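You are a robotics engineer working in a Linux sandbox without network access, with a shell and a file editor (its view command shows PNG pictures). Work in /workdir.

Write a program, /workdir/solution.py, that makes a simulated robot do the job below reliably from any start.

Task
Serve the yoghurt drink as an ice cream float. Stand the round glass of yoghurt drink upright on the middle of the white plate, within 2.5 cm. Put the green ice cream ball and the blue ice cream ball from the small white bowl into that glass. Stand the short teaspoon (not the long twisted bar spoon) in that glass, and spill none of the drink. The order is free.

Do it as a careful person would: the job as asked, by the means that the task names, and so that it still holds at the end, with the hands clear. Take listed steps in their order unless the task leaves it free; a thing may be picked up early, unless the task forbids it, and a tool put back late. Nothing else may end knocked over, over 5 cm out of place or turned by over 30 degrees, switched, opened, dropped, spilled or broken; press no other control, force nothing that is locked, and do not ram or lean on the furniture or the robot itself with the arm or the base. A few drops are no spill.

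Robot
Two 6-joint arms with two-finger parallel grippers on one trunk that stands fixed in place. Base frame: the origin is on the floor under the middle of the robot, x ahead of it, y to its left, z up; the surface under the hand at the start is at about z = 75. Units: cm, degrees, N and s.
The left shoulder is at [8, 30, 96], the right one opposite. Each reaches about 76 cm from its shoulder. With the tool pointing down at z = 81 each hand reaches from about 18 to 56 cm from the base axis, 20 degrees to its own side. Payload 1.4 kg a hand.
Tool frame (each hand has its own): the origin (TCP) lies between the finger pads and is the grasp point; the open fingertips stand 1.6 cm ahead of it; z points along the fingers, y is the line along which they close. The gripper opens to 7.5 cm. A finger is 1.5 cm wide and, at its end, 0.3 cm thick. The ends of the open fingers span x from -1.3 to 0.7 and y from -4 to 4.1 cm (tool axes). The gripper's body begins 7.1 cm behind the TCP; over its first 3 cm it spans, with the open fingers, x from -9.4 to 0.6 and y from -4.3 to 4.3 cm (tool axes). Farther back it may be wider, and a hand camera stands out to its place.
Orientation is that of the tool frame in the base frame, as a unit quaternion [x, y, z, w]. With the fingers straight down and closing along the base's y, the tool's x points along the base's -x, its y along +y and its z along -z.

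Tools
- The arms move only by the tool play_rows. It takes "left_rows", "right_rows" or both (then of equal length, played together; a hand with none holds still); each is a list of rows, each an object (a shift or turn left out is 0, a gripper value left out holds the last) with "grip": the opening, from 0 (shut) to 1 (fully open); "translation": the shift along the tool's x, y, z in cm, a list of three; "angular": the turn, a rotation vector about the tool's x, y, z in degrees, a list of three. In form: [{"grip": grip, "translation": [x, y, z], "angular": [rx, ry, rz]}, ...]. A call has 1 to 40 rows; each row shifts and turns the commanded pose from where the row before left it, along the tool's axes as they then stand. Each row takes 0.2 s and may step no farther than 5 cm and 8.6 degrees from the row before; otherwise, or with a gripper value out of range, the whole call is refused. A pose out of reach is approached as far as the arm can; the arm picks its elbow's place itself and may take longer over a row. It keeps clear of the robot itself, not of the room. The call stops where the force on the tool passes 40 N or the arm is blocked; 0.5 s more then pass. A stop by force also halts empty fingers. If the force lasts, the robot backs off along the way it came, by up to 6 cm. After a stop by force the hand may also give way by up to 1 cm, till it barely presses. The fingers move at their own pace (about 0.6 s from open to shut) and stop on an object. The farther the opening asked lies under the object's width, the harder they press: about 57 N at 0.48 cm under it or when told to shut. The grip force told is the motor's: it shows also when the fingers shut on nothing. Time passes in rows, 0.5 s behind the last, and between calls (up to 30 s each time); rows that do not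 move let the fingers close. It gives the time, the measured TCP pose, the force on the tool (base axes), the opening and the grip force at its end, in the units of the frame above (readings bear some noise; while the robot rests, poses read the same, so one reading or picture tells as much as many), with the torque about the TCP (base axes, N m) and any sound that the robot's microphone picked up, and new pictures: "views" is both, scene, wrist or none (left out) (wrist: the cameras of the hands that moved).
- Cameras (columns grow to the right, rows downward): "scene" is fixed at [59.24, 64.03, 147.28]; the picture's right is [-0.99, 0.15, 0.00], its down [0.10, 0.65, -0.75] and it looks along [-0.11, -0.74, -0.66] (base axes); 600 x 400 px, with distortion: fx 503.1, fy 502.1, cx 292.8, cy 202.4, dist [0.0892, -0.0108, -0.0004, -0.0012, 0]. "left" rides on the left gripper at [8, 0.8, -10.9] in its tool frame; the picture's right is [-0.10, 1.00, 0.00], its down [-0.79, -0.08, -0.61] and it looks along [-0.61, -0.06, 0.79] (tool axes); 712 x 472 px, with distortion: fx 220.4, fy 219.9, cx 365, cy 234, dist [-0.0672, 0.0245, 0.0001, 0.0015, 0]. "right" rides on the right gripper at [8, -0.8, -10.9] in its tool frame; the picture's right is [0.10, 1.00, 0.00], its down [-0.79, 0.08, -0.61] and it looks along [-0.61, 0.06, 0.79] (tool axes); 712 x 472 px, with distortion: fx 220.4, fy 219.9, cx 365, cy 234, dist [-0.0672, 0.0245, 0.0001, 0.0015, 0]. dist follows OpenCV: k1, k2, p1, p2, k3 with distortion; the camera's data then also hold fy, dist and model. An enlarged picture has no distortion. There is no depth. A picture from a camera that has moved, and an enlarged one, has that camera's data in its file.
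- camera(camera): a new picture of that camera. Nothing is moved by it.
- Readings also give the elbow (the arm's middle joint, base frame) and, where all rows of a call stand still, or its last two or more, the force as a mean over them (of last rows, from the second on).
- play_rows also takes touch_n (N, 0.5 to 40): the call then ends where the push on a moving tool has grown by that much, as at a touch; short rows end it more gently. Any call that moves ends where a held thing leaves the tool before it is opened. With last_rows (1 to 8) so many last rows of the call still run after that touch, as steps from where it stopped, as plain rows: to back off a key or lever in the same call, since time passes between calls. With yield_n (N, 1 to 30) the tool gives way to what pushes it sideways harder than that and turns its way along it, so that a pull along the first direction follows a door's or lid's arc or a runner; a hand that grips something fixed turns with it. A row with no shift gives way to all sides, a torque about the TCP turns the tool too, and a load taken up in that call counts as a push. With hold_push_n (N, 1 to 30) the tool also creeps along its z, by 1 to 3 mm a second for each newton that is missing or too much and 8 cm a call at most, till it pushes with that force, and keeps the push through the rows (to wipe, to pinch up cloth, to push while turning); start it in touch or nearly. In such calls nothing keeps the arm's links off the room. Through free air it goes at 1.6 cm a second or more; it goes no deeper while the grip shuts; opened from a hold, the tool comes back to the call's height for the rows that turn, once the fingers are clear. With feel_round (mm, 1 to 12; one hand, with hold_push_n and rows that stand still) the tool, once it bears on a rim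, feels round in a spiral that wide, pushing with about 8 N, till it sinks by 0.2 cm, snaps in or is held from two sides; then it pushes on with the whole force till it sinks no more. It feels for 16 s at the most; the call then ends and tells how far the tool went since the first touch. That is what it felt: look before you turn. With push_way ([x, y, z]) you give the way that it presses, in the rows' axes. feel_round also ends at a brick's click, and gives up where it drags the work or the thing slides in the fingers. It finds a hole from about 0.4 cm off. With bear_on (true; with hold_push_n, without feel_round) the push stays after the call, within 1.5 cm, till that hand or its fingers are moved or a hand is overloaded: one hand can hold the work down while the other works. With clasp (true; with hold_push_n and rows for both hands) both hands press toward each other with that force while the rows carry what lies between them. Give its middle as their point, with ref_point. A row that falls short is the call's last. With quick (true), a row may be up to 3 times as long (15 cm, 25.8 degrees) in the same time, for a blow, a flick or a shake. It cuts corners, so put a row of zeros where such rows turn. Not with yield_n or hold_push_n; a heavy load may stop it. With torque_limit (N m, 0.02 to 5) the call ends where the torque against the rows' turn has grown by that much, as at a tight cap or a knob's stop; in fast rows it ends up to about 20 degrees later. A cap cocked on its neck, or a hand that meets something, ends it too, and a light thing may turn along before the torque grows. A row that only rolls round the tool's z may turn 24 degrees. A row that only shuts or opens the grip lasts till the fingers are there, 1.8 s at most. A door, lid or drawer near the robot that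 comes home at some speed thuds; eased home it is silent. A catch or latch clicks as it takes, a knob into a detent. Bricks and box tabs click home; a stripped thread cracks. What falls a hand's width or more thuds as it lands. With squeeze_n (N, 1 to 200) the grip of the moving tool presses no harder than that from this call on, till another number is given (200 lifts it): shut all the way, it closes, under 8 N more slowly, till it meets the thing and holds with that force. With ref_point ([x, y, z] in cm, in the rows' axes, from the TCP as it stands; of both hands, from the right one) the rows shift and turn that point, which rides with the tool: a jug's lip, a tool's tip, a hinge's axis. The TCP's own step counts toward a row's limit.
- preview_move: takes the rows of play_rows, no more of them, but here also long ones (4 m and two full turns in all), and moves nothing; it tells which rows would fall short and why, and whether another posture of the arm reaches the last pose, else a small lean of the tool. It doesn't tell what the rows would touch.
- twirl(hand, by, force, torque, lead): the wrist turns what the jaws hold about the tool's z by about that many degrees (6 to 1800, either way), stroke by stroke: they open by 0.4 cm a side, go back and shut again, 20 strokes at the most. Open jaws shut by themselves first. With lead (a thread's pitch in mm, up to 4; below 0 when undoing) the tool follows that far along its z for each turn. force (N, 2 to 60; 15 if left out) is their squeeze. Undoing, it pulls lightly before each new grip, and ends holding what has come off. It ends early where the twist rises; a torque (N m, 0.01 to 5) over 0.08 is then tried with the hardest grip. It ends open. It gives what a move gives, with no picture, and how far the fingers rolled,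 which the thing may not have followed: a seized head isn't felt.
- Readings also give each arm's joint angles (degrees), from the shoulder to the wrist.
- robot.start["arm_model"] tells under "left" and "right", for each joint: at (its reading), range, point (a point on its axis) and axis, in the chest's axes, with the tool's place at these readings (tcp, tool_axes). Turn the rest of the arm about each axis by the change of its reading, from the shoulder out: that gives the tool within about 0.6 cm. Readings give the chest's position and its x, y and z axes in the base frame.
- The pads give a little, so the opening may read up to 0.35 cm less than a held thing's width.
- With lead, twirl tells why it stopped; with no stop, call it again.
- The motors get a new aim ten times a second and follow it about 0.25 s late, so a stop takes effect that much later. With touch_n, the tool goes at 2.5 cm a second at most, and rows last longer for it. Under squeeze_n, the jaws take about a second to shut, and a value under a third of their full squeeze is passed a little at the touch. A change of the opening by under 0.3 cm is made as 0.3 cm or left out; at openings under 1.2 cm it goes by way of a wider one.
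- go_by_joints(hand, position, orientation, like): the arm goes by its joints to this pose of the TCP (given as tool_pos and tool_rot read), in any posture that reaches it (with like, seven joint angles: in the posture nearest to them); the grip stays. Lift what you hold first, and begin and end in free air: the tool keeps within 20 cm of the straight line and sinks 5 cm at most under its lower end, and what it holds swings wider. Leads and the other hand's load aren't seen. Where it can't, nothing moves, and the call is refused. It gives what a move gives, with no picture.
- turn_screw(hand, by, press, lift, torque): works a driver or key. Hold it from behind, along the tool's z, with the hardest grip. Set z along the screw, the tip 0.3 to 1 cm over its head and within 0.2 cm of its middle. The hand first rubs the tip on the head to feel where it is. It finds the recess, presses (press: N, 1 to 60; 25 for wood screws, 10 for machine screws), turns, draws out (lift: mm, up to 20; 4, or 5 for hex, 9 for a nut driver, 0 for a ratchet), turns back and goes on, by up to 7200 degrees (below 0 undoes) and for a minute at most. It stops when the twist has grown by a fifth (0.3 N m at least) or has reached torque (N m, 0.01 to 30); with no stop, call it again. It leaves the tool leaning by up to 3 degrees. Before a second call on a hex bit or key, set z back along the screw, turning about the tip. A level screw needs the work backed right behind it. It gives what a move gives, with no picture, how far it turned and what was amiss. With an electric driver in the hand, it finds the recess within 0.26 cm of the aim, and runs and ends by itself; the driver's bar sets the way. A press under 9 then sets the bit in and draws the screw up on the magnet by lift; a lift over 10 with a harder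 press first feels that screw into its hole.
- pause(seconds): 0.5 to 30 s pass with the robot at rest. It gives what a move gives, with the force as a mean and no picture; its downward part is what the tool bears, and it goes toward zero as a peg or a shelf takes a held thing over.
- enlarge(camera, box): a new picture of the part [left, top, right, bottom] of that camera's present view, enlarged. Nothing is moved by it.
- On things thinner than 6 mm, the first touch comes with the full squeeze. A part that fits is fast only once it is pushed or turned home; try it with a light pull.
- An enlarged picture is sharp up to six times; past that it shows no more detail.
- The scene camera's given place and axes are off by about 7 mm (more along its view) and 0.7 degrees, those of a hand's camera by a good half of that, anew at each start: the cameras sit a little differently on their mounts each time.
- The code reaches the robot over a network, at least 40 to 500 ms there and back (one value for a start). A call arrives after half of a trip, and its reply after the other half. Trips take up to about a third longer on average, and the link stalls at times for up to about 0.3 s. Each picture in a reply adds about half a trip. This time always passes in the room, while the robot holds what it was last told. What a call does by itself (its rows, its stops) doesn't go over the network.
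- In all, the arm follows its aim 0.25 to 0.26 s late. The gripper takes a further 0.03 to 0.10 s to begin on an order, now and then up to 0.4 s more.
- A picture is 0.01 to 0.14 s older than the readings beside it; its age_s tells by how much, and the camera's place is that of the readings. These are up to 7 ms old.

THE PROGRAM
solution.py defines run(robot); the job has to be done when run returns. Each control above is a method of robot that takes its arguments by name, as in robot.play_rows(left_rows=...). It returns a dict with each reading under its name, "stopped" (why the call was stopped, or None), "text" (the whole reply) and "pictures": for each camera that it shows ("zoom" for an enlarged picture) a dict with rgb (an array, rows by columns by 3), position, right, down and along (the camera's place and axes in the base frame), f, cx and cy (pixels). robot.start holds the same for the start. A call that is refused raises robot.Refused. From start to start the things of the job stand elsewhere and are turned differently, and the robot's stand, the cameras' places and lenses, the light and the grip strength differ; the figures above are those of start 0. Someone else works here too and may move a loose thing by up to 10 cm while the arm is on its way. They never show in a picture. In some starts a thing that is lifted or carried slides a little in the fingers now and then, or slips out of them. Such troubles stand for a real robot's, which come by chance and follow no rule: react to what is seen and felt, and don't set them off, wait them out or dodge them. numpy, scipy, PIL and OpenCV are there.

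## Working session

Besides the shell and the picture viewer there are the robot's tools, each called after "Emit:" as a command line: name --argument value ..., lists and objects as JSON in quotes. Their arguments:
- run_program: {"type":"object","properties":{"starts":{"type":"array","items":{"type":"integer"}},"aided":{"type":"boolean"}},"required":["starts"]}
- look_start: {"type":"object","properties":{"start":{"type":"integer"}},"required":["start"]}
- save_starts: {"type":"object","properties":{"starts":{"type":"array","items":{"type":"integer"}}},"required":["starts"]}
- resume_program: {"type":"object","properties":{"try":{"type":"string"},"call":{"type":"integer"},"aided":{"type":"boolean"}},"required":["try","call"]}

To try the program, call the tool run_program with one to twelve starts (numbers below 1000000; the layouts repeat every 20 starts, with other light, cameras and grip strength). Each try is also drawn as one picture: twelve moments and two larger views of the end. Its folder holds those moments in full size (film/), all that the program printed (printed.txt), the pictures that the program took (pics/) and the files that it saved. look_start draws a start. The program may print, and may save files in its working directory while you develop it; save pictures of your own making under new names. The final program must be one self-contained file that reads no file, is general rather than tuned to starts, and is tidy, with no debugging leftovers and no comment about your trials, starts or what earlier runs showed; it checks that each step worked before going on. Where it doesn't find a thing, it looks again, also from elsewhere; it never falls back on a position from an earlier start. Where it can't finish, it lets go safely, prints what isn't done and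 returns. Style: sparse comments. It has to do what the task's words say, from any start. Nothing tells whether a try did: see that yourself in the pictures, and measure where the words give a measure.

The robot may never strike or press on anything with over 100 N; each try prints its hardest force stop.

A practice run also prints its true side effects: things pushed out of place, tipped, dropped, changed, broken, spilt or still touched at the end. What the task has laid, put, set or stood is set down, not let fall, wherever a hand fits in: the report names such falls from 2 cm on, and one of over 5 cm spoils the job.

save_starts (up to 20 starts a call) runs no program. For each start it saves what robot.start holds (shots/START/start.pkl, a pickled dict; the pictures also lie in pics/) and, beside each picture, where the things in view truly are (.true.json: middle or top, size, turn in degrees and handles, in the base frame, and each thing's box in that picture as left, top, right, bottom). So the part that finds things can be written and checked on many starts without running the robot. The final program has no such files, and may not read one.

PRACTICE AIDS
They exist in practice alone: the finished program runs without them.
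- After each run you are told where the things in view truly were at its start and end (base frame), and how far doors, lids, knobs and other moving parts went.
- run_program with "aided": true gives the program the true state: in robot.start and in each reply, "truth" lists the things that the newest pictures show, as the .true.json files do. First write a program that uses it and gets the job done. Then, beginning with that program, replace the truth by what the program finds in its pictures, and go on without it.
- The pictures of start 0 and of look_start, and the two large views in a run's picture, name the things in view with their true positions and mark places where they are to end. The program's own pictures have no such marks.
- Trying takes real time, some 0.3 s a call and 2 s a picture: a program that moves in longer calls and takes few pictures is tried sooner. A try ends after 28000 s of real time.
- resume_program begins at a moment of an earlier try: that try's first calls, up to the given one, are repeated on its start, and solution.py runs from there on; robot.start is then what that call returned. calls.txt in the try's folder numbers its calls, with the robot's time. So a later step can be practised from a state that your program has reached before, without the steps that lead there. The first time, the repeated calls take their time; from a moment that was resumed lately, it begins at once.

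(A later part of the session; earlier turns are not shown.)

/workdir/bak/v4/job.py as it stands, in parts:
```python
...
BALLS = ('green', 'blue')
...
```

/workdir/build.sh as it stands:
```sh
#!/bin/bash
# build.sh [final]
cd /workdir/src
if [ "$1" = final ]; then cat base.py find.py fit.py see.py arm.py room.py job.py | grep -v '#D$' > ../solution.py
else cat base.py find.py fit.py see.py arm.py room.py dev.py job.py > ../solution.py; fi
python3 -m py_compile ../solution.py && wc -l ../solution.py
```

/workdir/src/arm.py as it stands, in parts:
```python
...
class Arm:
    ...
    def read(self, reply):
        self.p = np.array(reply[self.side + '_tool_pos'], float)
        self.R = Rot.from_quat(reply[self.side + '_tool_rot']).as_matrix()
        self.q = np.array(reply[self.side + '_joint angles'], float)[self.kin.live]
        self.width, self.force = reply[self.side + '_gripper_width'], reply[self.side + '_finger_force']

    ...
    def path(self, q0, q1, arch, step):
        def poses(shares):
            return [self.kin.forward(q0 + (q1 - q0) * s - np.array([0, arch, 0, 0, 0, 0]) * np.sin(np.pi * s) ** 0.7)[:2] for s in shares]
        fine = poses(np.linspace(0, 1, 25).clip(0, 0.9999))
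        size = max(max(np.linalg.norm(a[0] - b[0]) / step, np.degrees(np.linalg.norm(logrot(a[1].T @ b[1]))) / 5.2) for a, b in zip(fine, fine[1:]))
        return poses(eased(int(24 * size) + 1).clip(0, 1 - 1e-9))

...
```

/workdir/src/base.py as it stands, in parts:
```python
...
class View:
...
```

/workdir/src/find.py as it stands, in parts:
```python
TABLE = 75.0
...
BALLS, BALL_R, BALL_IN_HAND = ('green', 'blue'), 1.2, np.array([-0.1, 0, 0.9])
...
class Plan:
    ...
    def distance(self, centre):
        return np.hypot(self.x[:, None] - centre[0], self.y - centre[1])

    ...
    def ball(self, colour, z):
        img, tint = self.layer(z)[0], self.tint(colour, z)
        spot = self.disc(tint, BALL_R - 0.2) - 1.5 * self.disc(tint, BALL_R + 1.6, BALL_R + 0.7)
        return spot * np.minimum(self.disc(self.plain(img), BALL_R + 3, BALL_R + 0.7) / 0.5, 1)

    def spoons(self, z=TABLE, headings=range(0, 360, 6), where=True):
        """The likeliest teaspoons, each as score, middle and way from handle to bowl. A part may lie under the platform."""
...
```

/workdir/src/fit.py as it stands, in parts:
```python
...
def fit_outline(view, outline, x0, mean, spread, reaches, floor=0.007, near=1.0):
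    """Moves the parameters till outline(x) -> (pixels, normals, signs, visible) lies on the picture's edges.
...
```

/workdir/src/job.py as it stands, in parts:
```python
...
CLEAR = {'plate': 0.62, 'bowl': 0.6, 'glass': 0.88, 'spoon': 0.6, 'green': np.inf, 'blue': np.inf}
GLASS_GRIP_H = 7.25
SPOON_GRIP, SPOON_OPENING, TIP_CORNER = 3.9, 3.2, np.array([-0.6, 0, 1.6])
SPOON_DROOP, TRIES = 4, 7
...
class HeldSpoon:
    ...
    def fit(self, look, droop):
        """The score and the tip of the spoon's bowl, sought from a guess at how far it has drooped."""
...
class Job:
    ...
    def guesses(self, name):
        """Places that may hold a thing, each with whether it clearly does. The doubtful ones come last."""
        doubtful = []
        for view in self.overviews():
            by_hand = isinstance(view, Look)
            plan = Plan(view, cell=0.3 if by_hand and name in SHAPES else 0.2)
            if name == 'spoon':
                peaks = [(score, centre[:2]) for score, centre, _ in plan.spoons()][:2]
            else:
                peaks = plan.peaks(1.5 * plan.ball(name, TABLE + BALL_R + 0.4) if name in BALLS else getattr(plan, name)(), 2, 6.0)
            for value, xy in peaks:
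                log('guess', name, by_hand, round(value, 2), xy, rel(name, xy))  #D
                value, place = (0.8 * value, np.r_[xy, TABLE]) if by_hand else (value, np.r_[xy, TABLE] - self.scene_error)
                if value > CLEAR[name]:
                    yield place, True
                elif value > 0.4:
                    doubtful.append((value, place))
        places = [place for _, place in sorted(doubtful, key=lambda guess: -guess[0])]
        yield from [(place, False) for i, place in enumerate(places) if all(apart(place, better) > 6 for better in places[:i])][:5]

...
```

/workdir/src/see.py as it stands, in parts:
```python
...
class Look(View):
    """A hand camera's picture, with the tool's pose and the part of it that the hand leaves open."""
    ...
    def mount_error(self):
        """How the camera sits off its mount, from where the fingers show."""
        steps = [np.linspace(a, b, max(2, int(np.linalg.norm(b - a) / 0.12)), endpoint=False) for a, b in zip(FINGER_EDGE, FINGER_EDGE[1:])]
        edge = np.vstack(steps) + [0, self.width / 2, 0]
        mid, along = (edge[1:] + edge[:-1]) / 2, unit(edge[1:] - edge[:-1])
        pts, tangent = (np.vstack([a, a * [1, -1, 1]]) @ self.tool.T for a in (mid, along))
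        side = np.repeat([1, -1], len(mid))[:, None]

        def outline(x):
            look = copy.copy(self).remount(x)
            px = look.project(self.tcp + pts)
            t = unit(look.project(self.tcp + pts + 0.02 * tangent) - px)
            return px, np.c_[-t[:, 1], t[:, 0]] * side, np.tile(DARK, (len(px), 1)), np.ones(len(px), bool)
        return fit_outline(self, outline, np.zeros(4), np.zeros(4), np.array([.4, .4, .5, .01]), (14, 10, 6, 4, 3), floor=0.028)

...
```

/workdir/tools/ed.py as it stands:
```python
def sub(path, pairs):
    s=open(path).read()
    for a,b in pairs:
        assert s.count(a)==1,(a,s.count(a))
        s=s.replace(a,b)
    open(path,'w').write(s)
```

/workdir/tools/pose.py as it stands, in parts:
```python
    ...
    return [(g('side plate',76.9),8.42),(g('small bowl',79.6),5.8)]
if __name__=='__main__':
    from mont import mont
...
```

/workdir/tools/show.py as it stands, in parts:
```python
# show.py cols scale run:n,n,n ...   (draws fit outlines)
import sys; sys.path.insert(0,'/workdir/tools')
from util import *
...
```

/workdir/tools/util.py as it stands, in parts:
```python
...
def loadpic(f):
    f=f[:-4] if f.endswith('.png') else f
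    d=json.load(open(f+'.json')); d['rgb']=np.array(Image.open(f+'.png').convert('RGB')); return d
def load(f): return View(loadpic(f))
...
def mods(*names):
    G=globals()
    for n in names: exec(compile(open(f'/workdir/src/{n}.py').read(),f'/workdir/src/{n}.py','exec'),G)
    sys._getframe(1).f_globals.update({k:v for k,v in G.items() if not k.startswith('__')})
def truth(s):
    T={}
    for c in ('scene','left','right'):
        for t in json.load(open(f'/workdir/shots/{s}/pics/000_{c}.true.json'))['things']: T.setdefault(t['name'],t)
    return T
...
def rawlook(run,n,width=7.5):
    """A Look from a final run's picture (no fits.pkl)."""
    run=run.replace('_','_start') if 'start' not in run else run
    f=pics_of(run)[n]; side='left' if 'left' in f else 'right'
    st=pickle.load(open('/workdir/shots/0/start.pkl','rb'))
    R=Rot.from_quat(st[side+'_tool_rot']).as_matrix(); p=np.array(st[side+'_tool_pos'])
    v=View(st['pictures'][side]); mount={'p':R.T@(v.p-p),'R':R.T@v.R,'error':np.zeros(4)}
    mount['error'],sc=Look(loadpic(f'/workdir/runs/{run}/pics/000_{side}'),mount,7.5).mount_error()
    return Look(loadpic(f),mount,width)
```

```bash
cd /workdir && cat src/fit.py; cat > /tmp/m2.py <<'E'
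import sys,time; sys.path.insert(0,'/workdir/tools')
from util import *
from multiprocessing import Pool
cv2.setNumThreads(1)
src=open('/workdir/src/see.py').read()
mods('base','find','fit','see')
old="return fit_outline(self, outline, np.zeros(4), np.zeros(4), np.array([.4, .4, .5, .01]), (14, 10, 6, 4, 3), floor=0.028)"
new="""return [fit_outline(self, outline, np.r_[self.tool.T @ self.R @ [a, b, d], 0], np.zeros(4), np.array([.4, .4, .5, .01]), (14, 10, 6, 4, 3), floor=0.028) for a, b, d in STARTS]"""
STARTS=[(0,0,0),(0,0,0.8),(0,0,-0.8)]+[(a,0,d) for a in (-.5,.5) for d in (0,.8,-.8)]
assert old in src
exec(src.replace(old,new))
st=pickle.load(open('/workdir/shots/0/start.pkl','rb')); M={}
for side in ('left','right'):
    R=Rot.from_quat(st[side+'_tool_rot']).as_matrix(); p=np.array(st[side+'_tool_pos'])
    v=View(st['pictures'][side]); M[side]={'p':R.T@(v.p-p),'R':R.T@v.R,'error':np.zeros(4)}
def one(a):
    f,side=a; return f,side,Look(loadpic(f),M[side],7.5).mount_error()
if __name__=='__main__':
    J=[(f'/workdir/shots/{s}/pics/000_{side}',side) for s in range(60) for side in M]+[(f'{d}/pics/000_{side}',side) for d in glob.glob('/workdir/runs/0[34][09]_start1??') for side in M]
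    t=time.time()
    with Pool(2) as p: R=p.map(one,J)
    print((time.time()-t)/len(J)*2); pickle.dump(R,open('/tmp/m2.pkl','wb'))
    for f,side,F in R:
        s=np.array([x[1] for x in F]); b=s.argmax()
        if s[0]<0.8 or s[b]-s[0]>0.04: print(f.split('/')[3],side,s,F[0][0][:3],F[b][0][:3])
    E=np.array([max(F,key=lambda x:x[1])[0][:3]@M[side]['R'] for f,side,F in R]); print(E.std(0),np.abs(E).max(0))
E
timeout 560 python3 /tmp/m2.py
```

```text
def linear(rgb):
    """Brightness, yellowness and greenness as parts of the picture's usual brightness."""
    r, g, b = rgb.astype(np.float32).transpose(2, 0, 1) / max(np.percentile(rgb[::4, ::4], 75), 60)
    return np.dstack([(r + g + b) / 3, (r + g) / 2 - b, g - (r + b) / 2]).astype(np.float32)


def sample(img, px):
    px = px.astype(np.float32)
    return np.vstack([cv2.remap(img, px[i:i + 30000], None, cv2.INTER_LINEAR, borderMode=cv2.BORDER_REPLICATE) for i in range(0, len(px), 30000)])


def snap(sharp, soft, px, normal, sign, reach, floor):
    """The strongest step across each outline point that is no soft shadow: its place and its weight (0 to 1).

    sign holds the expected change of each channel along the normal; all zeros takes any step."""
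    steps = np.linspace(-reach, reach, 2 * int(np.ceil(2 * reach)) + 1)
    along = np.stack([-normal[:, 1], normal[:, 0]], -1)
    line = px[:, None] + normal[:, None] * steps[None, :, None]

    def rise(img, shifts):
        slope = np.gradient(sum(sample(img, line + k * along[:, None]) for k in shifts) / len(shifts), steps, axis=1)
        return np.where(sign.any(axis=1)[:, None], np.einsum('nsc,nc->ns', slope, sign), np.linalg.norm(slope, axis=2)).clip(0)
    gain = (rise(sharp, (-3, -1.5, 0, 1.5, 3)) - rise(soft, (0,))).clip(0) * (1 - 0.4 * (steps / reach) ** 2)
    k = gain[:, 1:-1].argmax(1) + 1
    lo, top, hi = (gain[np.arange(len(px)), k + i] for i in (-1, 0, 1))
    shift = steps[k] + (steps[1] - steps[0]) * np.clip(0.5 * (lo - hi) / np.minimum(lo - 2 * top + hi, -1e-9), -1, 1)
    return px + normal * shift[:, None], top ** 2 / (top ** 2 + floor ** 2) * (top >= np.maximum(lo, hi))


def fit_outline(view, outline, x0, mean, spread, reaches, floor=0.007, near=1.0):
    """Moves the parameters till outline(x) -> (pixels, normals, signs, visible) lies on the picture's edges.

    Gives the parameters and the share of the visible outline that found its edge."""
    x = np.array(x0, float)
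    for reach in reaches:
        sigma = max(0.8, reach / 6)
        px, normal, sign, seen = outline(x)
        if seen.sum() < 12:
            return x, 0.0
        edge, weight = snap(view.smoothed(sigma), view.smoothed(2 * sigma + 2.5), px, normal, sign, reach, floor / np.sqrt(sigma))
        weight, scale = weight * seen, max(near * 0.7, reach / 4)
        for _ in range(4):
            miss = ((outline(x)[0] - edge) * normal).sum(1)
            J = np.array([((outline(x + d)[0] - edge) * normal).sum(1) - miss for d in np.diag(spread * 0.01)]).T / 0.01
            w = weight / (1 + (miss / scale) ** 2) ** 2 / scale ** 2 * 0.15
            x = x - spread * np.linalg.solve(J.T @ (J * w[:, None]) + np.eye(len(x)), J.T @ (w * miss) + (x - mean) / spread)
    miss = ((outline(x)[0] - edge) * normal).sum(1)
    return x, float((weight * np.exp(-0.5 * (miss / near) ** 2)).sum() / seen.sum())


def trace(view, pts, tangent, outward):
    """Pixels of outline points and their normals, on the side that outward points to."""
    px = view.project(pts)
    t = unit(view.project(pts + 0.02 * tangent) - px + 1e-9)
    normal = np.stack([t[:, 1], -t[:, 0]], -1)
    side = ((view.project(pts + 0.02 * outward) - px) * normal).sum(1)
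    return px, normal * np.where(side < 0, -1, 1)[:, None]
0.270245643309605
6 left [0.78 0.79 0.78 0.78 0.78 0.79 0.79 0.79 0.79] [0.04 0.34 0.56] [0.04 0.34 0.57]
9 right [0.73 0.73 0.73 0.73 0.73 0.73 0.73 0.73 0.73] [-0.02  0.02  0.33] [-0.02  0.02  0.33]
22 left [0.79 0.79 0.79 0.79 0.79 0.79 0.79 0.79 0.79] [-0.17  0.2   0.36] [-0.17  0.2   0.36]
25 right [0.83 0.87 0.81 0.86 0.78 0.47 0.89 0.85 0.9 ] [-0.54  0.13  1.03] [-0.57  0.14  1.13]
27 left [0.64 0.62 0.62 0.64 0.62 0.62 0.63 0.63 0.5 ] [-0.21 -0.    0.76] [-0.21  0.    0.76]
29 right [0.74 0.74 0.74 0.74 0.74 0.74 0.74 0.74 0.74] [ 0.05 -0.01  0.46] [ 0.05 -0.01  0.46]
33 left [0.47 0.64 0.47 0.53 0.64 0.58 0.47 0.47 0.47] [-0.12 -0.06 -0.05] [-0.58 -0.34  0.6 ]
42 right [0.48 0.93 0.48 0.48 0.48 0.48 0.93 0.93 0.93] [ 0.12  0.45 -0.06] [-0.42  0.75  0.86]
49 right [0.77 0.77 0.77 0.77 0.77 0.77 0.77 0.77 0.77] [-0.05 -0.19 -0.47] [-0.05 -0.19 -0.47]
56 left [0.75 0.75 0.75 0.75 0.75 0.75 0.75 0.75 0.75] [ 0.09  0.42 -0.11] [ 0.09  0.42 -0.11]
040_start117 right [0.46 0.46 0.46 0.46 0.46 0.46 0.85 0.85 0.85] [-0.21 -0.03 -0.06] [-0.78  0.36  0.78]
039_start105 left [0.79 0.79 0.79 0.78 0.18 0.79 0.79 0.79 0.79] [-0.3   0.53  0.84] [-0.3   0.53  0.84]
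039_start109 right [0.79 0.79 0.79 0.79 0.79 0.79 0.79 0.79 0.79] [-0.32  0.14  0.17] [-0.32  0.14  0.17]
[0.22 0.25 0.46] [0.71 0.55 1.26]
```

```bash
cd /workdir && python3 - <<'E'
import sys; sys.path.insert(0,'tools')
from ed import sub
sub('src/see.py',[("""        return fit_outline(self, outline, np.zeros(4), np.zeros(4), np.array([.4, .4, .5, .01]), (14, 10, 6, 4, 3), floor=0.028)
""","""        shifts = np.array(list(itertools.product((-0.45, 0, 0.45), (-0.3, 0, 0.3), (-0.8, 0, 0.8)))) @ self.R.T @ self.tool
        spread = np.array([0.4, 0.4, 0.5, 0.01])
        return max((fit_outline(self, outline, np.r_[shift, 0], np.zeros(4), spread, (14, 10, 6, 4, 3), floor=0.028) for shift in shifts),
                   key=lambda fit: fit[1])
""")])
sub('src/job.py',[("""            if name == 'spoon':
                peaks = [(score, centre[:2]) for score, centre, _ in plan.spoons()][:2]
            else:
                peaks = plan.peaks(1.5 * plan.ball(name, TABLE + BALL_R + 0.4) if name in BALLS else getattr(plan, name)(), 2, 6.0)
""","""            within = np.minimum(*(plan.distance(arm.base) for arm in self.arms)) < (SIDE_REACH if name == 'glass' else TOP_REACH)
            if name == 'spoon':
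                peaks = [(score, centre[:2]) for score, centre, _ in plan.spoons(where=within)][:2]
            else:
                peaks = plan.peaks(within * (1.5 * plan.ball(name, TABLE + BALL_R + 0.4) if name in BALLS else getattr(plan, name)()), 2, 6.0)
"""),
("""GLASS_GRIP_H = 7.25
""","""GLASS_GRIP_H, TOP_REACH, SIDE_REACH = 7.25, 62, 80
""")])
E
./build.sh; cat > /tmp/m3.py <<'E'
import sys,time; sys.path.insert(0,'/workdir/tools')
from util import *
mods('base','find','fit','see')
st=pickle.load(open('/workdir/shots/0/start.pkl','rb')); M={}
for side in ('left','right'):
    R=Rot.from_quat(st[side+'_tool_rot']).as_matrix(); p=np.array(st[side+'_tool_pos'])
    v=View(st['pictures'][side]); M[side]={'p':R.T@(v.p-p),'R':R.T@v.R,'error':np.zeros(4)}
t=time.time(); S=[]
R=pickle.load(open('/tmp/m2.pkl','rb'))
for f,side,F in R:
    e,s=Look(loadpic(f),M[side],7.5).mount_error(); b=max(F,key=lambda x:x[1]); S.append(s)
    if abs(s-b[1])>0.03 or np.linalg.norm(e[:3]-b[0][:3])>0.12 or s<0.72: print(f,round(s,2),round(b[1],2),e,b[0])
print((time.time()-t)/len(R),np.percentile(S,[0,5,25,50]))
E
timeout 560 python3 /tmp/m3.py; python3 - <<'E'
import sys; sys.path.insert(0,'/workdir/tools')
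from util import *
for s in range(20):
    T={}
    for k in (s,s+20,s+40):
        for n,t in truth(k).items(): T.setdefault(n,t)
    print(s,[ (n[:6],round(min(np.hypot(*(np.array(T[n]['centre'][:2])-b)) for b in ([8,30],[8,-30])))) for n in ('round glass','side plate','small bowl','teaspoon')])
E
```

```text
1708 ../solution.py
/workdir/shots/27/pics/000_left 0.64 0.64 [-0.21 -0.    0.77 -0.01] [-0.21  0.    0.76 -0.01]
/workdir/shots/33/pics/000_left 0.66 0.64 [-0.59 -0.35  0.65  0.01] [-0.58 -0.34  0.6   0.01]
0.49351930323942206 [0.64 0.79 0.89 0.91]
0 [('round ', 67), ('side p', 38), ('small ', 27), ('teaspo', 30)]
1 [('round ', 65), ('side p', 39), ('small ', 26), ('teaspo', 39)]
2 [('round ', 67), ('side p', 31), ('small ', 27), ('teaspo', 36)]
3 [('round ', 71), ('side p', 40), ('small ', 32), ('teaspo', 27)]
4 [('round ', 67), ('side p', 44), ('small ', 27), ('teaspo', 24)]
5 [('round ', 67), ('side p', 48), ('small ', 27), ('teaspo', 25)]
6 [('round ', 67), ('side p', 32), ('small ', 31), ('teaspo', 29)]
7 [('round ', 71), ('side p', 41), ('small ', 32), ('teaspo', 39)]
8 [('round ', 64), ('side p', 27), ('small ', 26), ('teaspo', 26)]
9 [('round ', 64), ('side p', 42), ('small ', 57), ('teaspo', 22)]
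10 [('round ', 67), ('side p', 33), ('small ', 31), ('teaspo', 37)]
11 [('round ', 65), ('side p', 33), ('small ', 26), ('teaspo', 32)]
12 [('round ', 67), ('side p', 29), ('small ', 31), ('teaspo', 26)]
13 [('round ', 67), ('side p', 34), ('small ', 31), ('teaspo', 31)]
14 [('round ', 65), ('side p', 32), ('small ', 26), ('teaspo', 22)]
15 [('round ', 67), ('side p', 39), ('small ', 31), ('teaspo', 21)]
16 [('round ', 69), ('side p', 43), ('small ', 28), ('teaspo', 20)]
17 [('round ', 67), ('side p', 35), ('small ', 31), ('teaspo', 24)]
18 [('round ', 67), ('side p', 36), ('small ', 27), ('teaspo', 38)]
19 [('round ', 67), ('side p', 35), ('small ', 27), ('teaspo', 44)]
```

Emit:
run_program --starts '[120,121,122,123,124,125,126,127,128,129,130,131]' --aided true

```text
start 120: the program ran to its end; ended at 636 s after 278 calls; force stops 0; side effects: none; picture: runs/043_start120/film.png
truly, at the start (base frame, cm): round glass middle [70.2, -5.9, 79.6], turned -90.0 degrees; side plate middle [34.6, 2.8, 76.0], turned 99.0 degrees; green ice cream ball middle [33.0, -26.0, 76.7], turned -90.0 degrees; blue ice cream ball middle [35.0, -22.0, 76.7], turned -90.0 degrees; teaspoon middle [36.2, 20.2, 75.7], turned 24.0 degrees; glass top [70.2, -5.9, 75.4], turned -90.0 degrees; mug middle [42.0, 34.5, 79.7], turned 110.0 degrees; small bowl middle [34.0, -24.0, 77.3], turned -90.0 degrees; tall glass middle [44.0, 45.0, 82.5], turned -90.0 degrees; paper straw middle [42.3, 53.1, 85.8], turned -84.0 degrees; paper straw middle [43.5, 53.5, 85.8], turned -50.0 degrees; paper straw middle [44.3, 54.1, 85.8], turned -37.0 degrees; paper straw middle [44.7, 54.8, 85.8], turned -26.0 degrees; paper straw middle [39.5, 58.0, 85.8], turned 145.0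 degrees; paper straw middle [45.0, 55.7, 85.8], turned -14.0 degrees; paper straw middle [40.2, 58.6, 85.8], turned 134.0 degrees
truly, at the end (base frame, cm): round glass middle [34.2, 3.0, 80.2], turned -63.0 degrees; side plate middle [34.6, 2.8, 76.0], turned 99.0 degrees; teaspoon middle [38.6, 7.1, 77.0], turned 145.0 degrees; glass top [34.2, 3.0, 76.0], turned -63.0 degrees; bar spoon middle [38.0, -50.0, 75.4], turned -90.0 degrees; mug middle [42.0, 34.5, 79.7], turned 110.0 degrees; small bowl middle [34.0, -23.9, 77.3], turned -89.0 degrees; window handle middle [9.6, -79.9, 128.7], turned to 0.0 degrees (shut 0.0, open 90.0)
truly, parts that move: syrup pump slides from 0 (shut) to 13 (open) mm: -0 at the start, -0 to -0 on the way, -0 at the end; cold key of the frother slides from 0 (shut) to 2 (open) mm: -0 at the start, -0 to -0 on the way, -0 at the end; hot key of the frother slides from 0 (shut) to 2 (open) mm: -0 at the start, -0 to -0 on the way, -0 at the end; window handle turns from 0 (shut) to 90 (open) degrees: 0 at the start, 0 to 0 on the way, 0 at the end; kitchen scale tare button slides from 0 (shut) to 2 (open) mm: -0 at the start, -0 to -0 on the way, -0 at the end
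trying again: the teaspoon is not where it was
the teaspoon is not there yet: the left arm halted: stopped in row 20 (left hand): the held thing left the tool; the commanded pose is now the measured one
trying again: the teaspoon was not found
trying again: the teaspoon was not found
not done: the teaspoon is not seen in the glass
[278 636s] spent {'play_rows': (186, 2106), 'camera': (82, 409), 'pause': (1, 6), 'enlarge': (9, 46)} 2836

start 121: the program ran to its end; ended at 585 s after 230 calls; force stops 0; side effects: none; picture: runs/043_start121/film.png
truly, at the start (base frame, cm): round glass middle [70.2, -10.9, 79.6], turned -90.0 degrees; side plate middle [39.3, -7.4, 76.0], turned 88.0 degrees; green ice cream ball middle [33.0, -31.0, 76.7], turned -90.0 degrees; blue ice cream ball middle [35.0, -27.0, 76.7], turned -90.0 degrees; teaspoon middle [40.9, 9.7, 75.7], turned -74.0 degrees; glass top [70.2, -10.9, 75.4], turned -90.0 degrees; mug middle [42.0, 29.5, 79.7], turned 110.0 degrees; paper straw middle [42.3, 48.1, 85.8], turned -84.0 degrees; tall glass middle [44.0, 40.0, 82.5], turned -90.0 degrees; paper straw middle [43.5, 48.5, 85.8], turned -50.0 degrees; small bowl middle [34.0, -29.0, 77.3], turned -90.0 degrees; paper straw middle [44.3, 49.1, 85.8], turned -37.0 degrees; paper straw middle [44.7, 49.8, 85.8], turned -26.0 degrees; paper straw middle [39.5, 53.0, 85.8], turned 145.0 degrees; paper straw middle [45.0, 50.7, 85.8], turned -14.0 degrees; paper straw middle [40.2, 53.6, 85.8], turned 134.0 degrees
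truly, at the end (base frame, cm): round glass middle [39.3, -7.1, 80.2], turned -72.0 degrees; side plate middle [39.3, -7.4, 76.0], turned 88.0 degrees; teaspoon middle [47.6, 11.3, 75.7], turned -78.0 degrees; glass top [39.3, -7.1, 76.0], turned -72.0 degrees; paper straw middle [39.5, 53.0, 85.8], turned 145.0 degrees; paper straw middle [40.2, 53.6, 85.8], turned 134.0 degrees; paper straw middle [42.3, 48.1, 85.8], turned -84.0 degrees; paper straw middle [43.5, 48.5, 85.8], turned -50.0 degrees; paper straw middle [44.2, 53.2, 85.8], turned 48.0 degrees; paper straw middle [44.3, 49.1, 85.8], turned -37.0 degrees; paper straw middle [44.7, 49.8, 85.8], turned -26.0 degrees; paper straw middle [45.0, 50.7, 85.8], turned -14.0 degrees; pint glass middle [42.0, 51.1, 82.5], turned -90.0 degrees; bar spoon middle [38.0, -55.0, 75.4], turned -90.0 degrees; tall glass middle [44.0, 40.0, 82.5], turned -90.0 degrees; lid middle [58.5, 50.0, 98.1], turned -78.0 degrees
truly, parts that move: kitchen scale tare button slides from 0 (shut) to 2 (open) mm: -0 at the start, -0 to -0 on the way, -0 at the end; syrup pump slides from 0 (shut) to 13 (open) mm: -0 at the start, -0 to -0 on the way, -0 at the end
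the glass is not there yet: the right arm halted: stopped in row 6 (right hand): the held thing left the tool; the commanded pose is now the measured one
trying again: the glass was missed
trying again: the teaspoon is not where it was
trying again: the teaspoon is not where it was
trying again: the teaspoon is not where it was
trying again: the teaspoon is not where it was
trying again: the teaspoon is not where it was
trying again: the teaspoon is out of reach
trying again: the teaspoon is not where it was
not done: the teaspoon is not seen in the glass
[230 585s] spent {'play_rows': (166, 2165), 'camera': (63, 214), 'pause': (1, 8)} 2532

start 122: the program ran to its end; ended at 318 s after 195 calls; force stops 0; side effects: none; picture: runs/043_start122/film.png
truly, at the start (base frame, cm): round glass middle [70.2, -5.9, 79.6], turned -90.0 degrees; side plate middle [26.8, -4.8, 76.0], turned -89.0 degrees; green ice cream ball middle [33.0, -26.0, 76.7], turned -90.0 degrees; blue ice cream ball middle [35.0, -22.0, 76.7], turned -90.0 degrees; teaspoon middle [42.2, 17.7, 75.7], turned 167.0 degrees; glass top [70.2, -5.9, 75.4], turned -90.0 degrees; mug middle [42.0, 34.5, 79.7], turned 110.0 degrees; small bowl middle [34.0, -24.0, 77.3], turned -90.0 degrees; tall glass middle [44.0, 45.0, 82.5], turned -90.0 degrees; paper straw middle [42.3, 53.1, 85.8], turned -84.0 degrees; paper straw middle [43.5, 53.5, 85.8], turned -50.0 degrees; paper straw middle [44.3, 54.1, 85.8], turned -37.0 degrees; paper straw middle [44.7, 54.8, 85.8], turned -26.0 degrees; paper straw middle [39.5, 58.0, 85.8], turned 145.0 degrees; paper straw middle [45.0, 55.7, 85.8], turned -14.0 degrees; paper straw middle [40.2, 58.6, 85.8], turned 134.0 degrees
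truly, at the end (base frame, cm): round glass middle [26.6, -4.6, 80.2], turned -33.0 degrees; side plate middle [26.8, -4.8, 76.0], turned -89.0 degrees; blue ice cream ball middle [28.0, -6.4, 78.7], turned -105.0 degrees; teaspoon middle [26.8, -5.4, 82.0], turned 114.0 degrees; paper straw middle [39.5, 58.0, 85.8], turned 145.0 degrees; paper straw middle [40.2, 58.6, 85.8], turned 134.0 degrees; paper straw middle [42.3, 53.1, 85.8], turned -84.0 degrees; paper straw middle [43.5, 53.5, 85.8], turned -50.0 degrees; paper straw middle [44.3, 54.1, 85.8], turned -37.0 degrees; paper straw middle [44.7, 54.8, 85.8], turned -26.0 degrees; paper straw middle [45.0, 55.7, 85.8], turned -14.0 degrees; pint glass middle [42.0, 56.1, 82.5], turned -90.0 degrees; tall glass middle [44.0, 45.0, 82.5], turned -90.0 degrees; bar spoon middle [38.0, -50.0, 75.4], turned -90.0 degrees; mug middle [42.0, 34.5, 79.7], turned 110.0 degrees; lid middle [58.5, 55.0, 98.1], turned -78.0 degrees
truly, parts that move: syrup pump slides from 0 (shut) to 13 (open) mm: -0 at the start, -0 to -0 on the way, -0 at the end; cold key of the frother slides from 0 (shut) to 2 (open) mm: -0 at the start, -0 to -0 on the way, -0 at the end; window handle turns from 0 (shut) to 90 (open) degrees: 0 at the start, 0 to 0 on the way, 0 at the end
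[195 318s] spent {'play_rows': (152, 1374), 'camera': (42, 120), 'enlarge': (1, 5)} 1559

start 123: the program ran to its end; ended at 385 s after 216 calls; force stops 0; side effects: none; picture: runs/043_start123/film.png
truly, at the start (base frame, cm): round glass middle [75.2, -5.9, 79.6], turned -90.0 degrees; side plate middle [37.0, -3.1, 76.0], turned -155.0 degrees; green ice cream ball middle [38.0, -26.0, 76.7], turned -90.0 degrees; blue ice cream ball middle [40.0, -22.0, 76.7], turned -90.0 degrees; teaspoon middle [33.9, 23.6, 75.7], turned -167.0 degrees; glass top [75.2, -5.9, 75.4], turned -90.0 degrees; mug middle [47.0, 34.5, 79.7], turned 110.0 degrees; small bowl middle [39.0, -24.0, 77.3], turned -90.0 degrees; tall glass middle [49.0, 45.0, 82.5], turned -90.0 degrees; paper straw middle [47.2, 53.1, 85.8], turned -84.0 degrees; paper straw middle [48.5, 53.5, 85.8], turned -50.0 degrees; paper straw middle [49.2, 54.1, 85.8], turned -37.0 degrees; paper straw middle [44.5, 58.0, 85.8], turned 145.0 degrees; paper straw middle [49.7, 54.9, 85.8], turned -26.0 degrees; paper straw middle [45.2, 58.6, 85.8], turned 134.0 degrees; paper straw middle [50.0, 55.7, 85.8], turned -14.0 degrees
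truly, at the end (base frame, cm): round glass middle [36.9, -3.1, 80.2], turned -64.0 degrees; side plate middle [37.0, -3.1, 76.0], turned -155.0 degrees; teaspoon middle [38.1, -5.0, 82.8], turned 118.0 degrees; pint glass middle [46.9, 56.1, 82.5], turned -90.0 degrees; bar spoon middle [43.0, -50.0, 75.4], turned -90.0 degrees; tall glass middle [49.0, 45.0, 82.5], turned -90.0 degrees; mug middle [47.0, 34.5, 79.7], turned 110.0 degrees; small bowl middle [39.0, -24.0, 77.3], turned -90.0 degrees; kitchen scale middle [52.5, 69.5, 75.9], turned -90.0 degrees; milk carton middle [63.5, 55.0, 86.6], turned -78.0 degrees
truly, parts that move: cold key of the frother slides from 0 (shut) to 2 (open) mm: -0 at the start, -0 to -0 on the way, -0 at the end; window handle turns from 0 (shut) to 90 (open) degrees: 0 at the start, 0 to 0 on the way, 0 at the end
the glass is not there yet: the right arm halted: stopped in row 9 (right hand): the held thing left the tool; the commanded pose is now the measured one
[216 384s] spent {'play_rows': (162, 1731), 'camera': (52, 165), 'pause': (1, 107), 'enlarge': (1, 6)} 2082

start 124: the program ran to its end; ended at 331 s after 183 calls; force stops 0; side effects: none; picture: runs/043_start124/film.png
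truly, at the start (base frame, cm): round glass middle [70.2, -5.9, 79.6], turned -90.0 degrees; side plate middle [44.4, -6.0, 76.0], turned 84.0 degrees; green ice cream ball middle [33.0, -26.0, 76.7], turned -90.0 degrees; blue ice cream ball middle [35.0, -22.0, 76.7], turned -90.0 degrees; teaspoon middle [25.3, 13.3, 75.7], turned -161.0 degrees; glass top [70.2, -5.9, 75.4], turned -90.0 degrees; mug middle [42.0, 34.5, 79.7], turned 110.0 degrees; small bowl middle [34.0, -24.0, 77.3], turned -90.0 degrees; tall glass middle [44.0, 45.0, 82.5], turned -90.0 degrees; paper straw middle [42.3, 53.1, 85.8], turned -84.0 degrees; paper straw middle [43.5, 53.5, 85.8], turned -50.0 degrees; paper straw middle [44.3, 54.1, 85.8], turned -37.0 degrees; paper straw middle [44.7, 54.8, 85.8], turned -26.0 degrees; paper straw middle [39.5, 58.0, 85.8], turned 145.0 degrees; paper straw middle [45.0, 55.7, 85.8], turned -14.0 degrees; paper straw middle [40.2, 58.6, 85.8], turned 134.0 degrees
truly, at the end (base frame, cm): round glass middle [44.4, -6.0, 80.2], turned -89.0 degrees; side plate middle [44.4, -6.0, 76.0], turned 84.0 degrees; green ice cream ball middle [43.2, -7.9, 78.6], turned -138.0 degrees; teaspoon middle [44.9, -6.7, 82.1], turned 153.0 degrees; glass top [44.4, -6.0, 76.0], turned -89.0 degrees; bar spoon middle [38.0, -50.0, 75.4], turned -90.0 degrees; mug middle [42.0, 34.5, 79.7], turned 110.0 degrees; small bowl middle [34.0, -24.0, 77.3], turned -90.0 degrees
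truly, parts that move: window handle turns from 0 (shut) to 90 (open) degrees: 0 at the start, 0 to 0 on the way, 0 at the end
trying again: the teaspoon was missed
[183 331s] spent {'play_rows': (142, 1320), 'camera': (40, 140), 'enlarge': (1, 4)} 1514

start 125: the program ran to its end; ended at 319 s after 171 calls; force stops 0; side effects: none; picture: runs/043_start125/film.png
truly, at the start (base frame, cm): round glass middle [70.2, -5.9, 79.6], turned -90.0 degrees; side plate middle [47.7, -2.7, 76.0], turned 10.0 degrees; green ice cream ball middle [33.0, -26.0, 76.7], turned -90.0 degrees; blue ice cream ball middle [35.0, -22.0, 76.7], turned -90.0 degrees; teaspoon middle [31.4, 21.7, 75.7], turned -84.0 degrees; glass top [70.2, -5.9, 75.4], turned -90.0 degrees; mug middle [42.0, 34.5, 79.7], turned 110.0 degrees; small bowl middle [34.0, -24.0, 77.3], turned -90.0 degrees; tall glass middle [44.0, 45.0, 82.5], turned -90.0 degrees; paper straw middle [42.3, 53.1, 85.8], turned -84.0 degrees; paper straw middle [43.5, 53.5, 85.8], turned -50.0 degrees; paper straw middle [44.3, 54.1, 85.8], turned -37.0 degrees; paper straw middle [44.7, 54.8, 85.8], turned -26.0 degrees; paper straw middle [39.5, 58.0, 85.8], turned 145.0 degrees; paper straw middle [45.0, 55.7, 85.8], turned -14.0 degrees; paper straw middle [40.2, 58.6, 85.8], turned 134.0 degrees
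truly, at the end (base frame, cm): round glass middle [47.6, -2.5, 80.2], turned -76.0 degrees; side plate middle [47.7, -2.7, 76.0], turned 10.0 degrees; teaspoon middle [46.7, -1.6, 83.0], turned -41.0 degrees; glass top [47.6, -2.5, 76.0], turned -76.0 degrees; paper straw middle [39.5, 58.0, 85.8], turned 145.0 degrees; paper straw middle [40.2, 58.6, 85.8], turned 134.0 degrees; paper straw middle [42.3, 53.1, 85.8], turned -84.0 degrees; paper straw middle [43.5, 53.5, 85.8], turned -50.0 degrees; paper straw middle [44.3, 54.1, 85.8], turned -37.0 degrees; paper straw middle [44.7, 54.8, 85.8], turned -26.0 degrees; paper straw middle [44.2, 58.2, 85.8], turned 48.0 degrees; paper straw middle [45.0, 55.7, 85.8], turned -14.0 degrees; pint glass middle [42.0, 56.1, 82.5], turned -90.0 degrees; bar spoon middle [38.0, -50.0, 75.4], turned -90.0 degrees; tall glass middle [44.0, 45.0, 82.5], turned -90.0 degrees; mug middle [42.0, 34.5, 79.7], turned 110.0 degrees
truly, parts that move: syrup pump slides from 0 (shut) to 13 (open) mm: -0 at the start, -0 to -0 on the way, -0 at the end; window handle turns from 0 (shut) to 90 (open) degrees: 0 at the start, 0 to 0 on the way, 0 at the end
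[171 319s] spent {'play_rows': (130, 1190), 'camera': (38, 140), 'enlarge': (3, 17)} 1401

start 126: the program ran to its end; ended at 290 s after 163 calls; force stops 0; side effects: none; picture: runs/043_start126/film.png
truly, at the start (base frame, cm): round glass middle [70.2, 4.1, 79.6], turned -90.0 degrees; side plate middle [25.7, 3.1, 76.0], turned -83.0 degrees; green ice cream ball middle [33.0, -16.0, 76.7], turned -90.0 degrees; blue ice cream ball middle [35.0, -12.0, 76.7], turned -90.0 degrees; teaspoon middle [36.7, 25.5, 75.7], turned 106.0 degrees; glass top [70.2, 4.1, 75.4], turned -90.0 degrees; small bowl middle [34.0, -14.0, 77.3], turned -90.0 degrees; mug middle [42.0, 44.5, 79.7], turned 110.0 degrees; opened yoghurt bottle middle [56.5, 35.0, 79.9], turned 80.0 degrees; bar spoon middle [38.0, -40.0, 75.4], turned -90.0 degrees
truly, at the end (base frame, cm): round glass middle [25.6, 2.7, 80.2], turned -153.0 degrees; side plate middle [25.7, 3.1, 76.0], turned -83.0 degrees; blue ice cream ball middle [25.1, 0.5, 78.6], turned -65.0 degrees; teaspoon middle [25.2, 1.9, 82.0], turned 94.0 degrees; mug middle [42.0, 44.5, 79.7], turned 110.0 degrees; bar spoon middle [38.0, -40.0, 75.4], turned -90.0 degrees; window handle middle [9.6, -69.9, 128.7], turned to 0.0 degrees (shut 0.0, open 90.0); opened yoghurt bottle middle [56.5, 35.0, 79.9], turned 80.0 degrees
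truly, parts that move: window handle turns from 0 (shut) to 90 (open) degrees: 0 at the start, 0 to 0 on the way, 0 at the end; kitchen scale tare button slides from 0 (shut) to 2 (open) mm: -0 at the start, -0 to -0 on the way, -0 at the end; syrup pump slides from 0 (shut) to 13 (open) mm: -0 at the start, -0 to -0 on the way, -0 at the end
[163 290s] spent {'play_rows': (124, 1159), 'camera': (38, 127), 'enlarge': (1, 5)} 1344

start 127: the program ran to its end; ended at 422 s after 264 calls; force stops 0; side effects: none; picture: runs/043_start127/film.png
truly, at the start (base frame, cm): round glass middle [75.2, -5.9, 79.6], turned -90.0 degrees; side plate middle [41.7, -7.0, 76.0], turned 13.0 degrees; green ice cream ball middle [38.0, -26.0, 76.7], turned -90.0 degrees; blue ice cream ball middle [40.0, -22.0, 76.7], turned -90.0 degrees; teaspoon middle [43.7, 13.6, 75.7], turned -61.0 degrees; small bowl middle [39.0, -24.0, 77.3], turned -90.0 degrees; mug middle [47.0, 34.5, 79.7], turned 110.0 degrees; tall glass middle [49.0, 45.0, 82.5], turned -90.0 degrees; paper straw middle [47.3, 53.1, 85.8], turned -84.0 degrees; paper straw middle [48.5, 53.5, 85.8], turned -50.0 degrees; paper straw middle [49.3, 54.1, 85.8], turned -37.0 degrees; paper straw middle [44.5, 58.0, 85.8], turned 145.0 degrees; paper straw middle [49.7, 54.8, 85.8], turned -26.0 degrees; paper straw middle [45.2, 58.6, 85.8], turned 134.0 degrees; paper straw middle [50.0, 55.7, 85.8], turned -14.0 degrees; paper straw middle [49.8, 57.1, 85.8], turned 15.0 degrees
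truly, at the end (base frame, cm): round glass middle [41.8, -6.7, 80.2], turned -71.0 degrees; side plate middle [41.7, -7.0, 76.0], turned 13.0 degrees; blue ice cream ball middle [43.8, -7.2, 78.6], turned -117.0 degrees; teaspoon middle [42.5, -7.2, 82.1], turned 114.0 degrees; paper straw middle [44.5, 58.0, 85.8], turned 145.0 degrees; paper straw middle [45.2, 58.6, 85.8], turned 134.0 degrees; paper straw middle [47.3, 53.1, 85.8], turned -84.0 degrees; paper straw middle [48.5, 53.5, 85.8], turned -50.0 degrees; paper straw middle [49.3, 54.1, 85.8], turned -37.0 degrees; paper straw middle [49.7, 54.8, 85.8], turned -26.0 degrees; paper straw middle [50.0, 55.7, 85.8], turned -14.0 degrees; pint glass middle [47.0, 56.1, 82.5], turned -90.0 degrees; tall glass middle [49.0, 45.0, 82.5], turned -90.0 degrees; bar spoon middle [43.0, -50.0, 75.4], turned -90.0 degrees; mug middle [47.0, 34.5, 79.7], turned 110.0 degrees; lid middle [63.5, 55.0, 98.1], turned -78.0 degrees
truly, parts that move: syrup pump slides from 0 (shut) to 13 (open) mm: -0 at the start, -0 to -0 on the way, -0 at the end; window handle turns from 0 (shut) to 90 (open) degrees: 0 at the start, 0 to 0 on the way, 0 at the end
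the glass is not there yet: the right arm halted: stopped in row 2 (right hand): the held thing left the tool; the commanded pose is now the measured one
the green ball is not there yet: the right hand lost its load
the teaspoon is not there yet: the left arm halted: stopped in row 9 (left hand): the held thing left the tool; the commanded pose is now the measured one
[264 422s] spent {'play_rows': (199, 1844), 'camera': (62, 147), 'pause': (2, 144), 'enlarge': (1, 8)} 2222

start 128: the program ran to its end; ended at 287 s after 146 calls; force stops 0; side effects: none; picture: runs/043_start128/film.png
truly, at the start (base frame, cm): round glass middle [70.2, -15.9, 79.6], turned -90.0 degrees; side plate middle [31.1, -16.3, 76.0], turned 92.0 degrees; green ice cream ball middle [33.0, -36.0, 76.7], turned -90.0 degrees; blue ice cream ball middle [35.0, -32.0, 76.7], turned -90.0 degrees; teaspoon middle [29.4, 15.6, 75.7], turned -85.0 degrees; glass top [70.2, -15.9, 75.4], turned -90.0 degrees; paper straw middle [42.2, 43.1, 85.8], turned -84.0 degrees; paper straw middle [43.5, 43.5, 85.8], turned -50.0 degrees; paper straw middle [44.2, 44.1, 85.8], turned -37.0 degrees; paper straw middle [39.5, 48.0, 85.8], turned 145.0 degrees; tall glass middle [44.0, 35.0, 82.5], turned -90.0 degrees; paper straw middle [44.7, 44.9, 85.8], turned -26.0 degrees; paper straw middle [40.2, 48.6, 85.8], turned 134.0 degrees; small bowl middle [34.0, -34.0, 77.3], turned -90.0 degrees; mug middle [42.0, 24.5, 79.7], turned 110.0 degrees; paper straw middle [45.0, 45.7, 85.8], turned -14.0 degrees
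truly, at the end (base frame, cm): round glass middle [30.7, -16.3, 80.2], turned -60.0 degrees; side plate middle [31.1, -16.3, 76.0], turned 92.0 degrees; teaspoon middle [37.2, 21.2, 75.7], turned -82.0 degrees; glass top [30.7, -16.3, 76.0], turned -60.0 degrees; paper straw middle [39.5, 48.0, 85.8], turned 145.0 degrees; paper straw middle [40.2, 48.6, 85.8], turned 134.0 degrees; paper straw middle [42.2, 43.1, 85.8], turned -84.0 degrees; paper straw middle [44.2, 48.2, 85.8], turned 48.0 degrees; paper straw middle [43.5, 43.5, 85.8], turned -50.0 degrees; paper straw middle [44.2, 44.1, 85.8], turned -37.0 degrees; paper straw middle [44.7, 44.9, 85.8], turned -26.0 degrees; paper straw middle [45.0, 45.7, 85.8], turned -14.0 degrees; pint glass middle [41.9, 46.1, 82.5], turned -90.0 degrees; small bowl middle [33.9, -34.1, 77.3], turned -92.0 degrees; bar spoon middle [38.0, -60.0, 75.4], turned -90.0 degrees; tall glass middle [44.0, 35.0, 82.5], turned -90.0 degrees
truly, parts that move: kitchen scale tare button slides from 0 (shut) to 2 (open) mm: -0 at the start, -0 to -0 on the way, -0 at the end
trying again: the teaspoon is not where it was
trying again: the teaspoon is out of reach
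trying again: the teaspoon is out of reach
trying again: the teaspoon is out of reach
trying again: the teaspoon is out of reach
trying again: the teaspoon is out of reach
trying again: the teaspoon is out of reach
not done: the teaspoon is not seen in the glass
[146 287s] spent {'play_rows': (102, 1309), 'camera': (44, 155)} 1533

start 129: the program ran to its end; ended at 330 s after 180 calls; force stops 0; side effects: none; picture: runs/043_start129/film.png
truly, at the start (base frame, cm): round glass middle [71.5, 34.9, 79.6], turned -45.0 degrees; side plate middle [46.5, 14.2, 76.0], turned -161.0 degrees; green ice cream ball middle [59.4, -5.7, 76.7], turned -45.0 degrees; blue ice cream ball middle [58.0, -1.4, 76.7], turned -45.0 degrees; teaspoon middle [24.7, 15.3, 75.7], turned -130.0 degrees; glass top [71.5, 34.9, 75.4], turned -45.0 degrees; mug middle [23.0, 43.5, 79.7], turned 155.0 degrees; opened yoghurt bottle middle [40.0, 47.0, 79.9], turned 125.0 degrees; small bowl middle [58.7, -3.5, 77.3], turned -45.0 degrees; crumpled foil lid middle [47.3, 44.8, 75.3], turned 7.0 degrees; tall glass middle [17.0, 52.3, 82.5], turned -45.0 degrees; paper straw middle [10.6, 58.0, 85.8], turned -5.0 degrees; foil lid of the white yoghurt bottle middle [65.0, 45.2, 84.6]; bar spoon middle [79.9, -19.1, 75.4], turned -45.0 degrees
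truly, at the end (base frame, cm): round glass middle [46.5, 14.2, 80.2], turned -75.0 degrees; side plate middle [46.5, 14.2, 76.0], turned -161.0 degrees; blue ice cream ball middle [48.4, 15.8, 78.6], turned -46.0 degrees; teaspoon middle [47.4, 14.2, 82.0], turned 163.0 degrees; paper straw middle [10.6, 58.0, 85.8], turned -5.0 degrees; paper straw middle [10.0, 56.8, 85.8], turned -39.0 degrees; tall glass middle [17.0, 52.3, 82.5], turned -45.0 degrees; mug middle [23.0, 43.5, 79.7], turned 155.0 degrees; milk carton middle [20.2, 69.6, 86.6], turned -33.0 degrees; paper straw middle [4.6, 59.2, 85.8], turned 179.0 degrees; pint glass middle [7.7, 58.7, 82.5], turned -45.0 degrees; opened yoghurt bottle middle [40.0, 47.0, 79.9], turned 125.0 degrees; syrup pump middle [51.1, 64.5, 95.9], slid to -0.0 (shut 0.0, open 1.3); frother lid middle [38.9, 75.7, 89.8], turned -45.0 degrees; cold key of the frother middle [35.6, 68.9, 77.2], slid to -0.0 (shut 0.0, open 0.2); hot key of the frother middle [32.2, 72.3, 77.2], slid to -0.0 (shut 0.0, open 0.2)
truly, parts that move: syrup pump slides from 0 (shut) to 13 (open) mm: -0 at the start, -0 to -0 on the way, -0 at the end; cold key of the frother slides from 0 (shut) to 2 (open) mm: -0 at the start, -0 to -0 on the way, -0 at the end; hot key of the frother slides from 0 (shut) to 2 (open) mm: -0 at the start, -0 to -0 on the way, -0 at the end
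[180 330s] spent {'play_rows': (141, 1491), 'camera': (38, 111), 'enlarge': (1, 5)} 1682

start 130: the program ran to its end; ended at 319 s after 192 calls; force stops 0; side effects: none; picture: runs/043_start130/film.png
truly, at the start (base frame, cm): round glass middle [70.2, 4.1, 79.6], turned -90.0 degrees; side plate middle [25.4, 2.5, 76.0], turned 179.0 degrees; green ice cream ball middle [33.0, -16.0, 76.7], turned -90.0 degrees; blue ice cream ball middle [35.0, -12.0, 76.7], turned -90.0 degrees; teaspoon middle [44.6, 27.1, 75.7], turned 165.0 degrees; glass top [70.2, 4.1, 75.4], turned -90.0 degrees; bar spoon middle [38.0, -40.0, 75.4], turned -90.0 degrees; small bowl middle [34.0, -14.0, 77.3], turned -90.0 degrees; crumpled foil lid middle [67.1, -21.1, 75.4], turned -88.0 degrees; sealed ice cream pouch middle [72.2, -35.0, 76.3]; coaster middle [65.5, -50.5, 75.3], turned -70.0 degrees; mug middle [42.0, 44.5, 79.7], turned 110.0 degrees; opened yoghurt bottle middle [56.5, 35.0, 79.9], turned 80.0 degrees; squeezed yoghurt bottle middle [78.2, -18.8, 76.9], turned 170.0 degrees; crumpled foil lid middle [60.1, 28.2, 75.3], turned -38.0 degrees; coaster middle [77.5, -50.5, 75.3], turned -90.0 degrees
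truly, at the end (base frame, cm): round glass middle [24.6, 2.1, 80.2], turned -166.0 degrees; side plate middle [25.4, 2.5, 76.0], turned 179.0 degrees; blue ice cream ball middle [24.8, 0.7, 78.6], turned -63.0 degrees; teaspoon middle [24.8, 1.3, 82.0], turned 113.0 degrees; mug middle [42.0, 44.5, 79.7], turned 110.0 degrees; bar spoon middle [38.0, -40.0, 75.4], turned -90.0 degrees; window handle middle [9.6, -69.9, 128.7], turned to 0.0 degrees (shut 0.0, open 90.0); opened yoghurt bottle middle [56.5, 35.0, 79.9], turned 80.0 degrees
truly, parts that move: window handle turns from 0 (shut) to 90 (open) degrees: 0 at the start, 0 to 0 on the way, 0 at the end; syrup pump slides from 0 (shut) to 13 (open) mm: -0 at the start, -0 to -0 on the way, -0 at the end; cold key of the frother slides from 0 (shut) to 2 (open) mm: -0 at the start, -0 to -0 on the way, -0 at the end
[192 319s] spent {'play_rows': (149, 1399), 'camera': (42, 121), 'enlarge': (1, 5)} 1579

start 131: the program ran to its end; ended at 405 s after 204 calls; force stops 0; side effects: none; picture: runs/043_start131/film.png
truly, at the start (base frame, cm): round glass middle [70.2, -10.9, 79.6], turned -90.0 degrees; side plate middle [34.0, -10.0, 76.0], turned -90.0 degrees; green ice cream ball middle [33.0, -31.0, 76.7], turned -90.0 degrees; blue ice cream ball middle [35.0, -27.0, 76.7], turned -90.0 degrees; teaspoon middle [21.8, -1.6, 75.7], turned -85.0 degrees; glass top [70.2, -10.9, 75.4], turned -90.0 degrees; small bowl middle [34.0, -29.0, 77.3], turned -90.0 degrees; mug middle [42.0, 29.5, 79.7], turned 110.0 degrees; paper straw middle [42.3, 48.1, 85.8], turned -84.0 degrees; tall glass middle [44.0, 40.0, 82.5], turned -90.0 degrees; paper straw middle [43.5, 48.5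, 85.8], turned -50.0 degrees; paper straw middle [44.3, 49.1, 85.8], turned -37.0 degrees; paper straw middle [44.7, 49.8, 85.8], turned -26.0 degrees; paper straw middle [39.5, 53.0, 85.8], turned 145.0 degrees; paper straw middle [45.0, 50.7, 85.8], turned -14.0 degrees; paper straw middle [40.2, 53.6, 85.8], turned 134.0 degrees
truly, at the end (base frame, cm): round glass middle [33.6, -9.7, 80.2], turned -61.0 degrees; side plate middle [34.0, -10.0, 76.0], turned -90.0 degrees; teaspoon middle [34.0, -10.4, 82.0], turned 124.0 degrees; glass top [33.6, -9.7, 76.0], turned -61.0 degrees; paper straw middle [39.5, 53.0, 85.8], turned 145.0 degrees; paper straw middle [40.2, 53.6, 85.8], turned 134.0 degrees; paper straw middle [42.3, 48.1, 85.8], turned -84.0 degrees; paper straw middle [43.5, 48.5, 85.8], turned -50.0 degrees; paper straw middle [44.2, 53.2, 85.8], turned 48.0 degrees; paper straw middle [44.3, 49.1, 85.8], turned -37.0 degrees; paper straw middle [44.7, 49.8, 85.8], turned -26.0 degrees; paper straw middle [44.8, 52.1, 85.8], turned 15.0 degrees; paper straw middle [45.0, 50.7, 85.8], turned -14.0 degrees; pint glass middle [42.0, 51.1, 82.5], turned -90.0 degrees; bar spoon middle [38.0, -55.0, 75.4], turned -90.0 degrees; tall glass middle [44.0, 40.0, 82.5], turned -90.0 degrees
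truly, parts that move: kitchen scale tare button slides from 0 (shut) to 2 (open) mm: -0 at the start, -0 to -0 on the way, -0 at the end
[204 405s] spent {'play_rows': (162, 1714), 'camera': (41, 153), 'enlarge': (1, 4)} 1931
```

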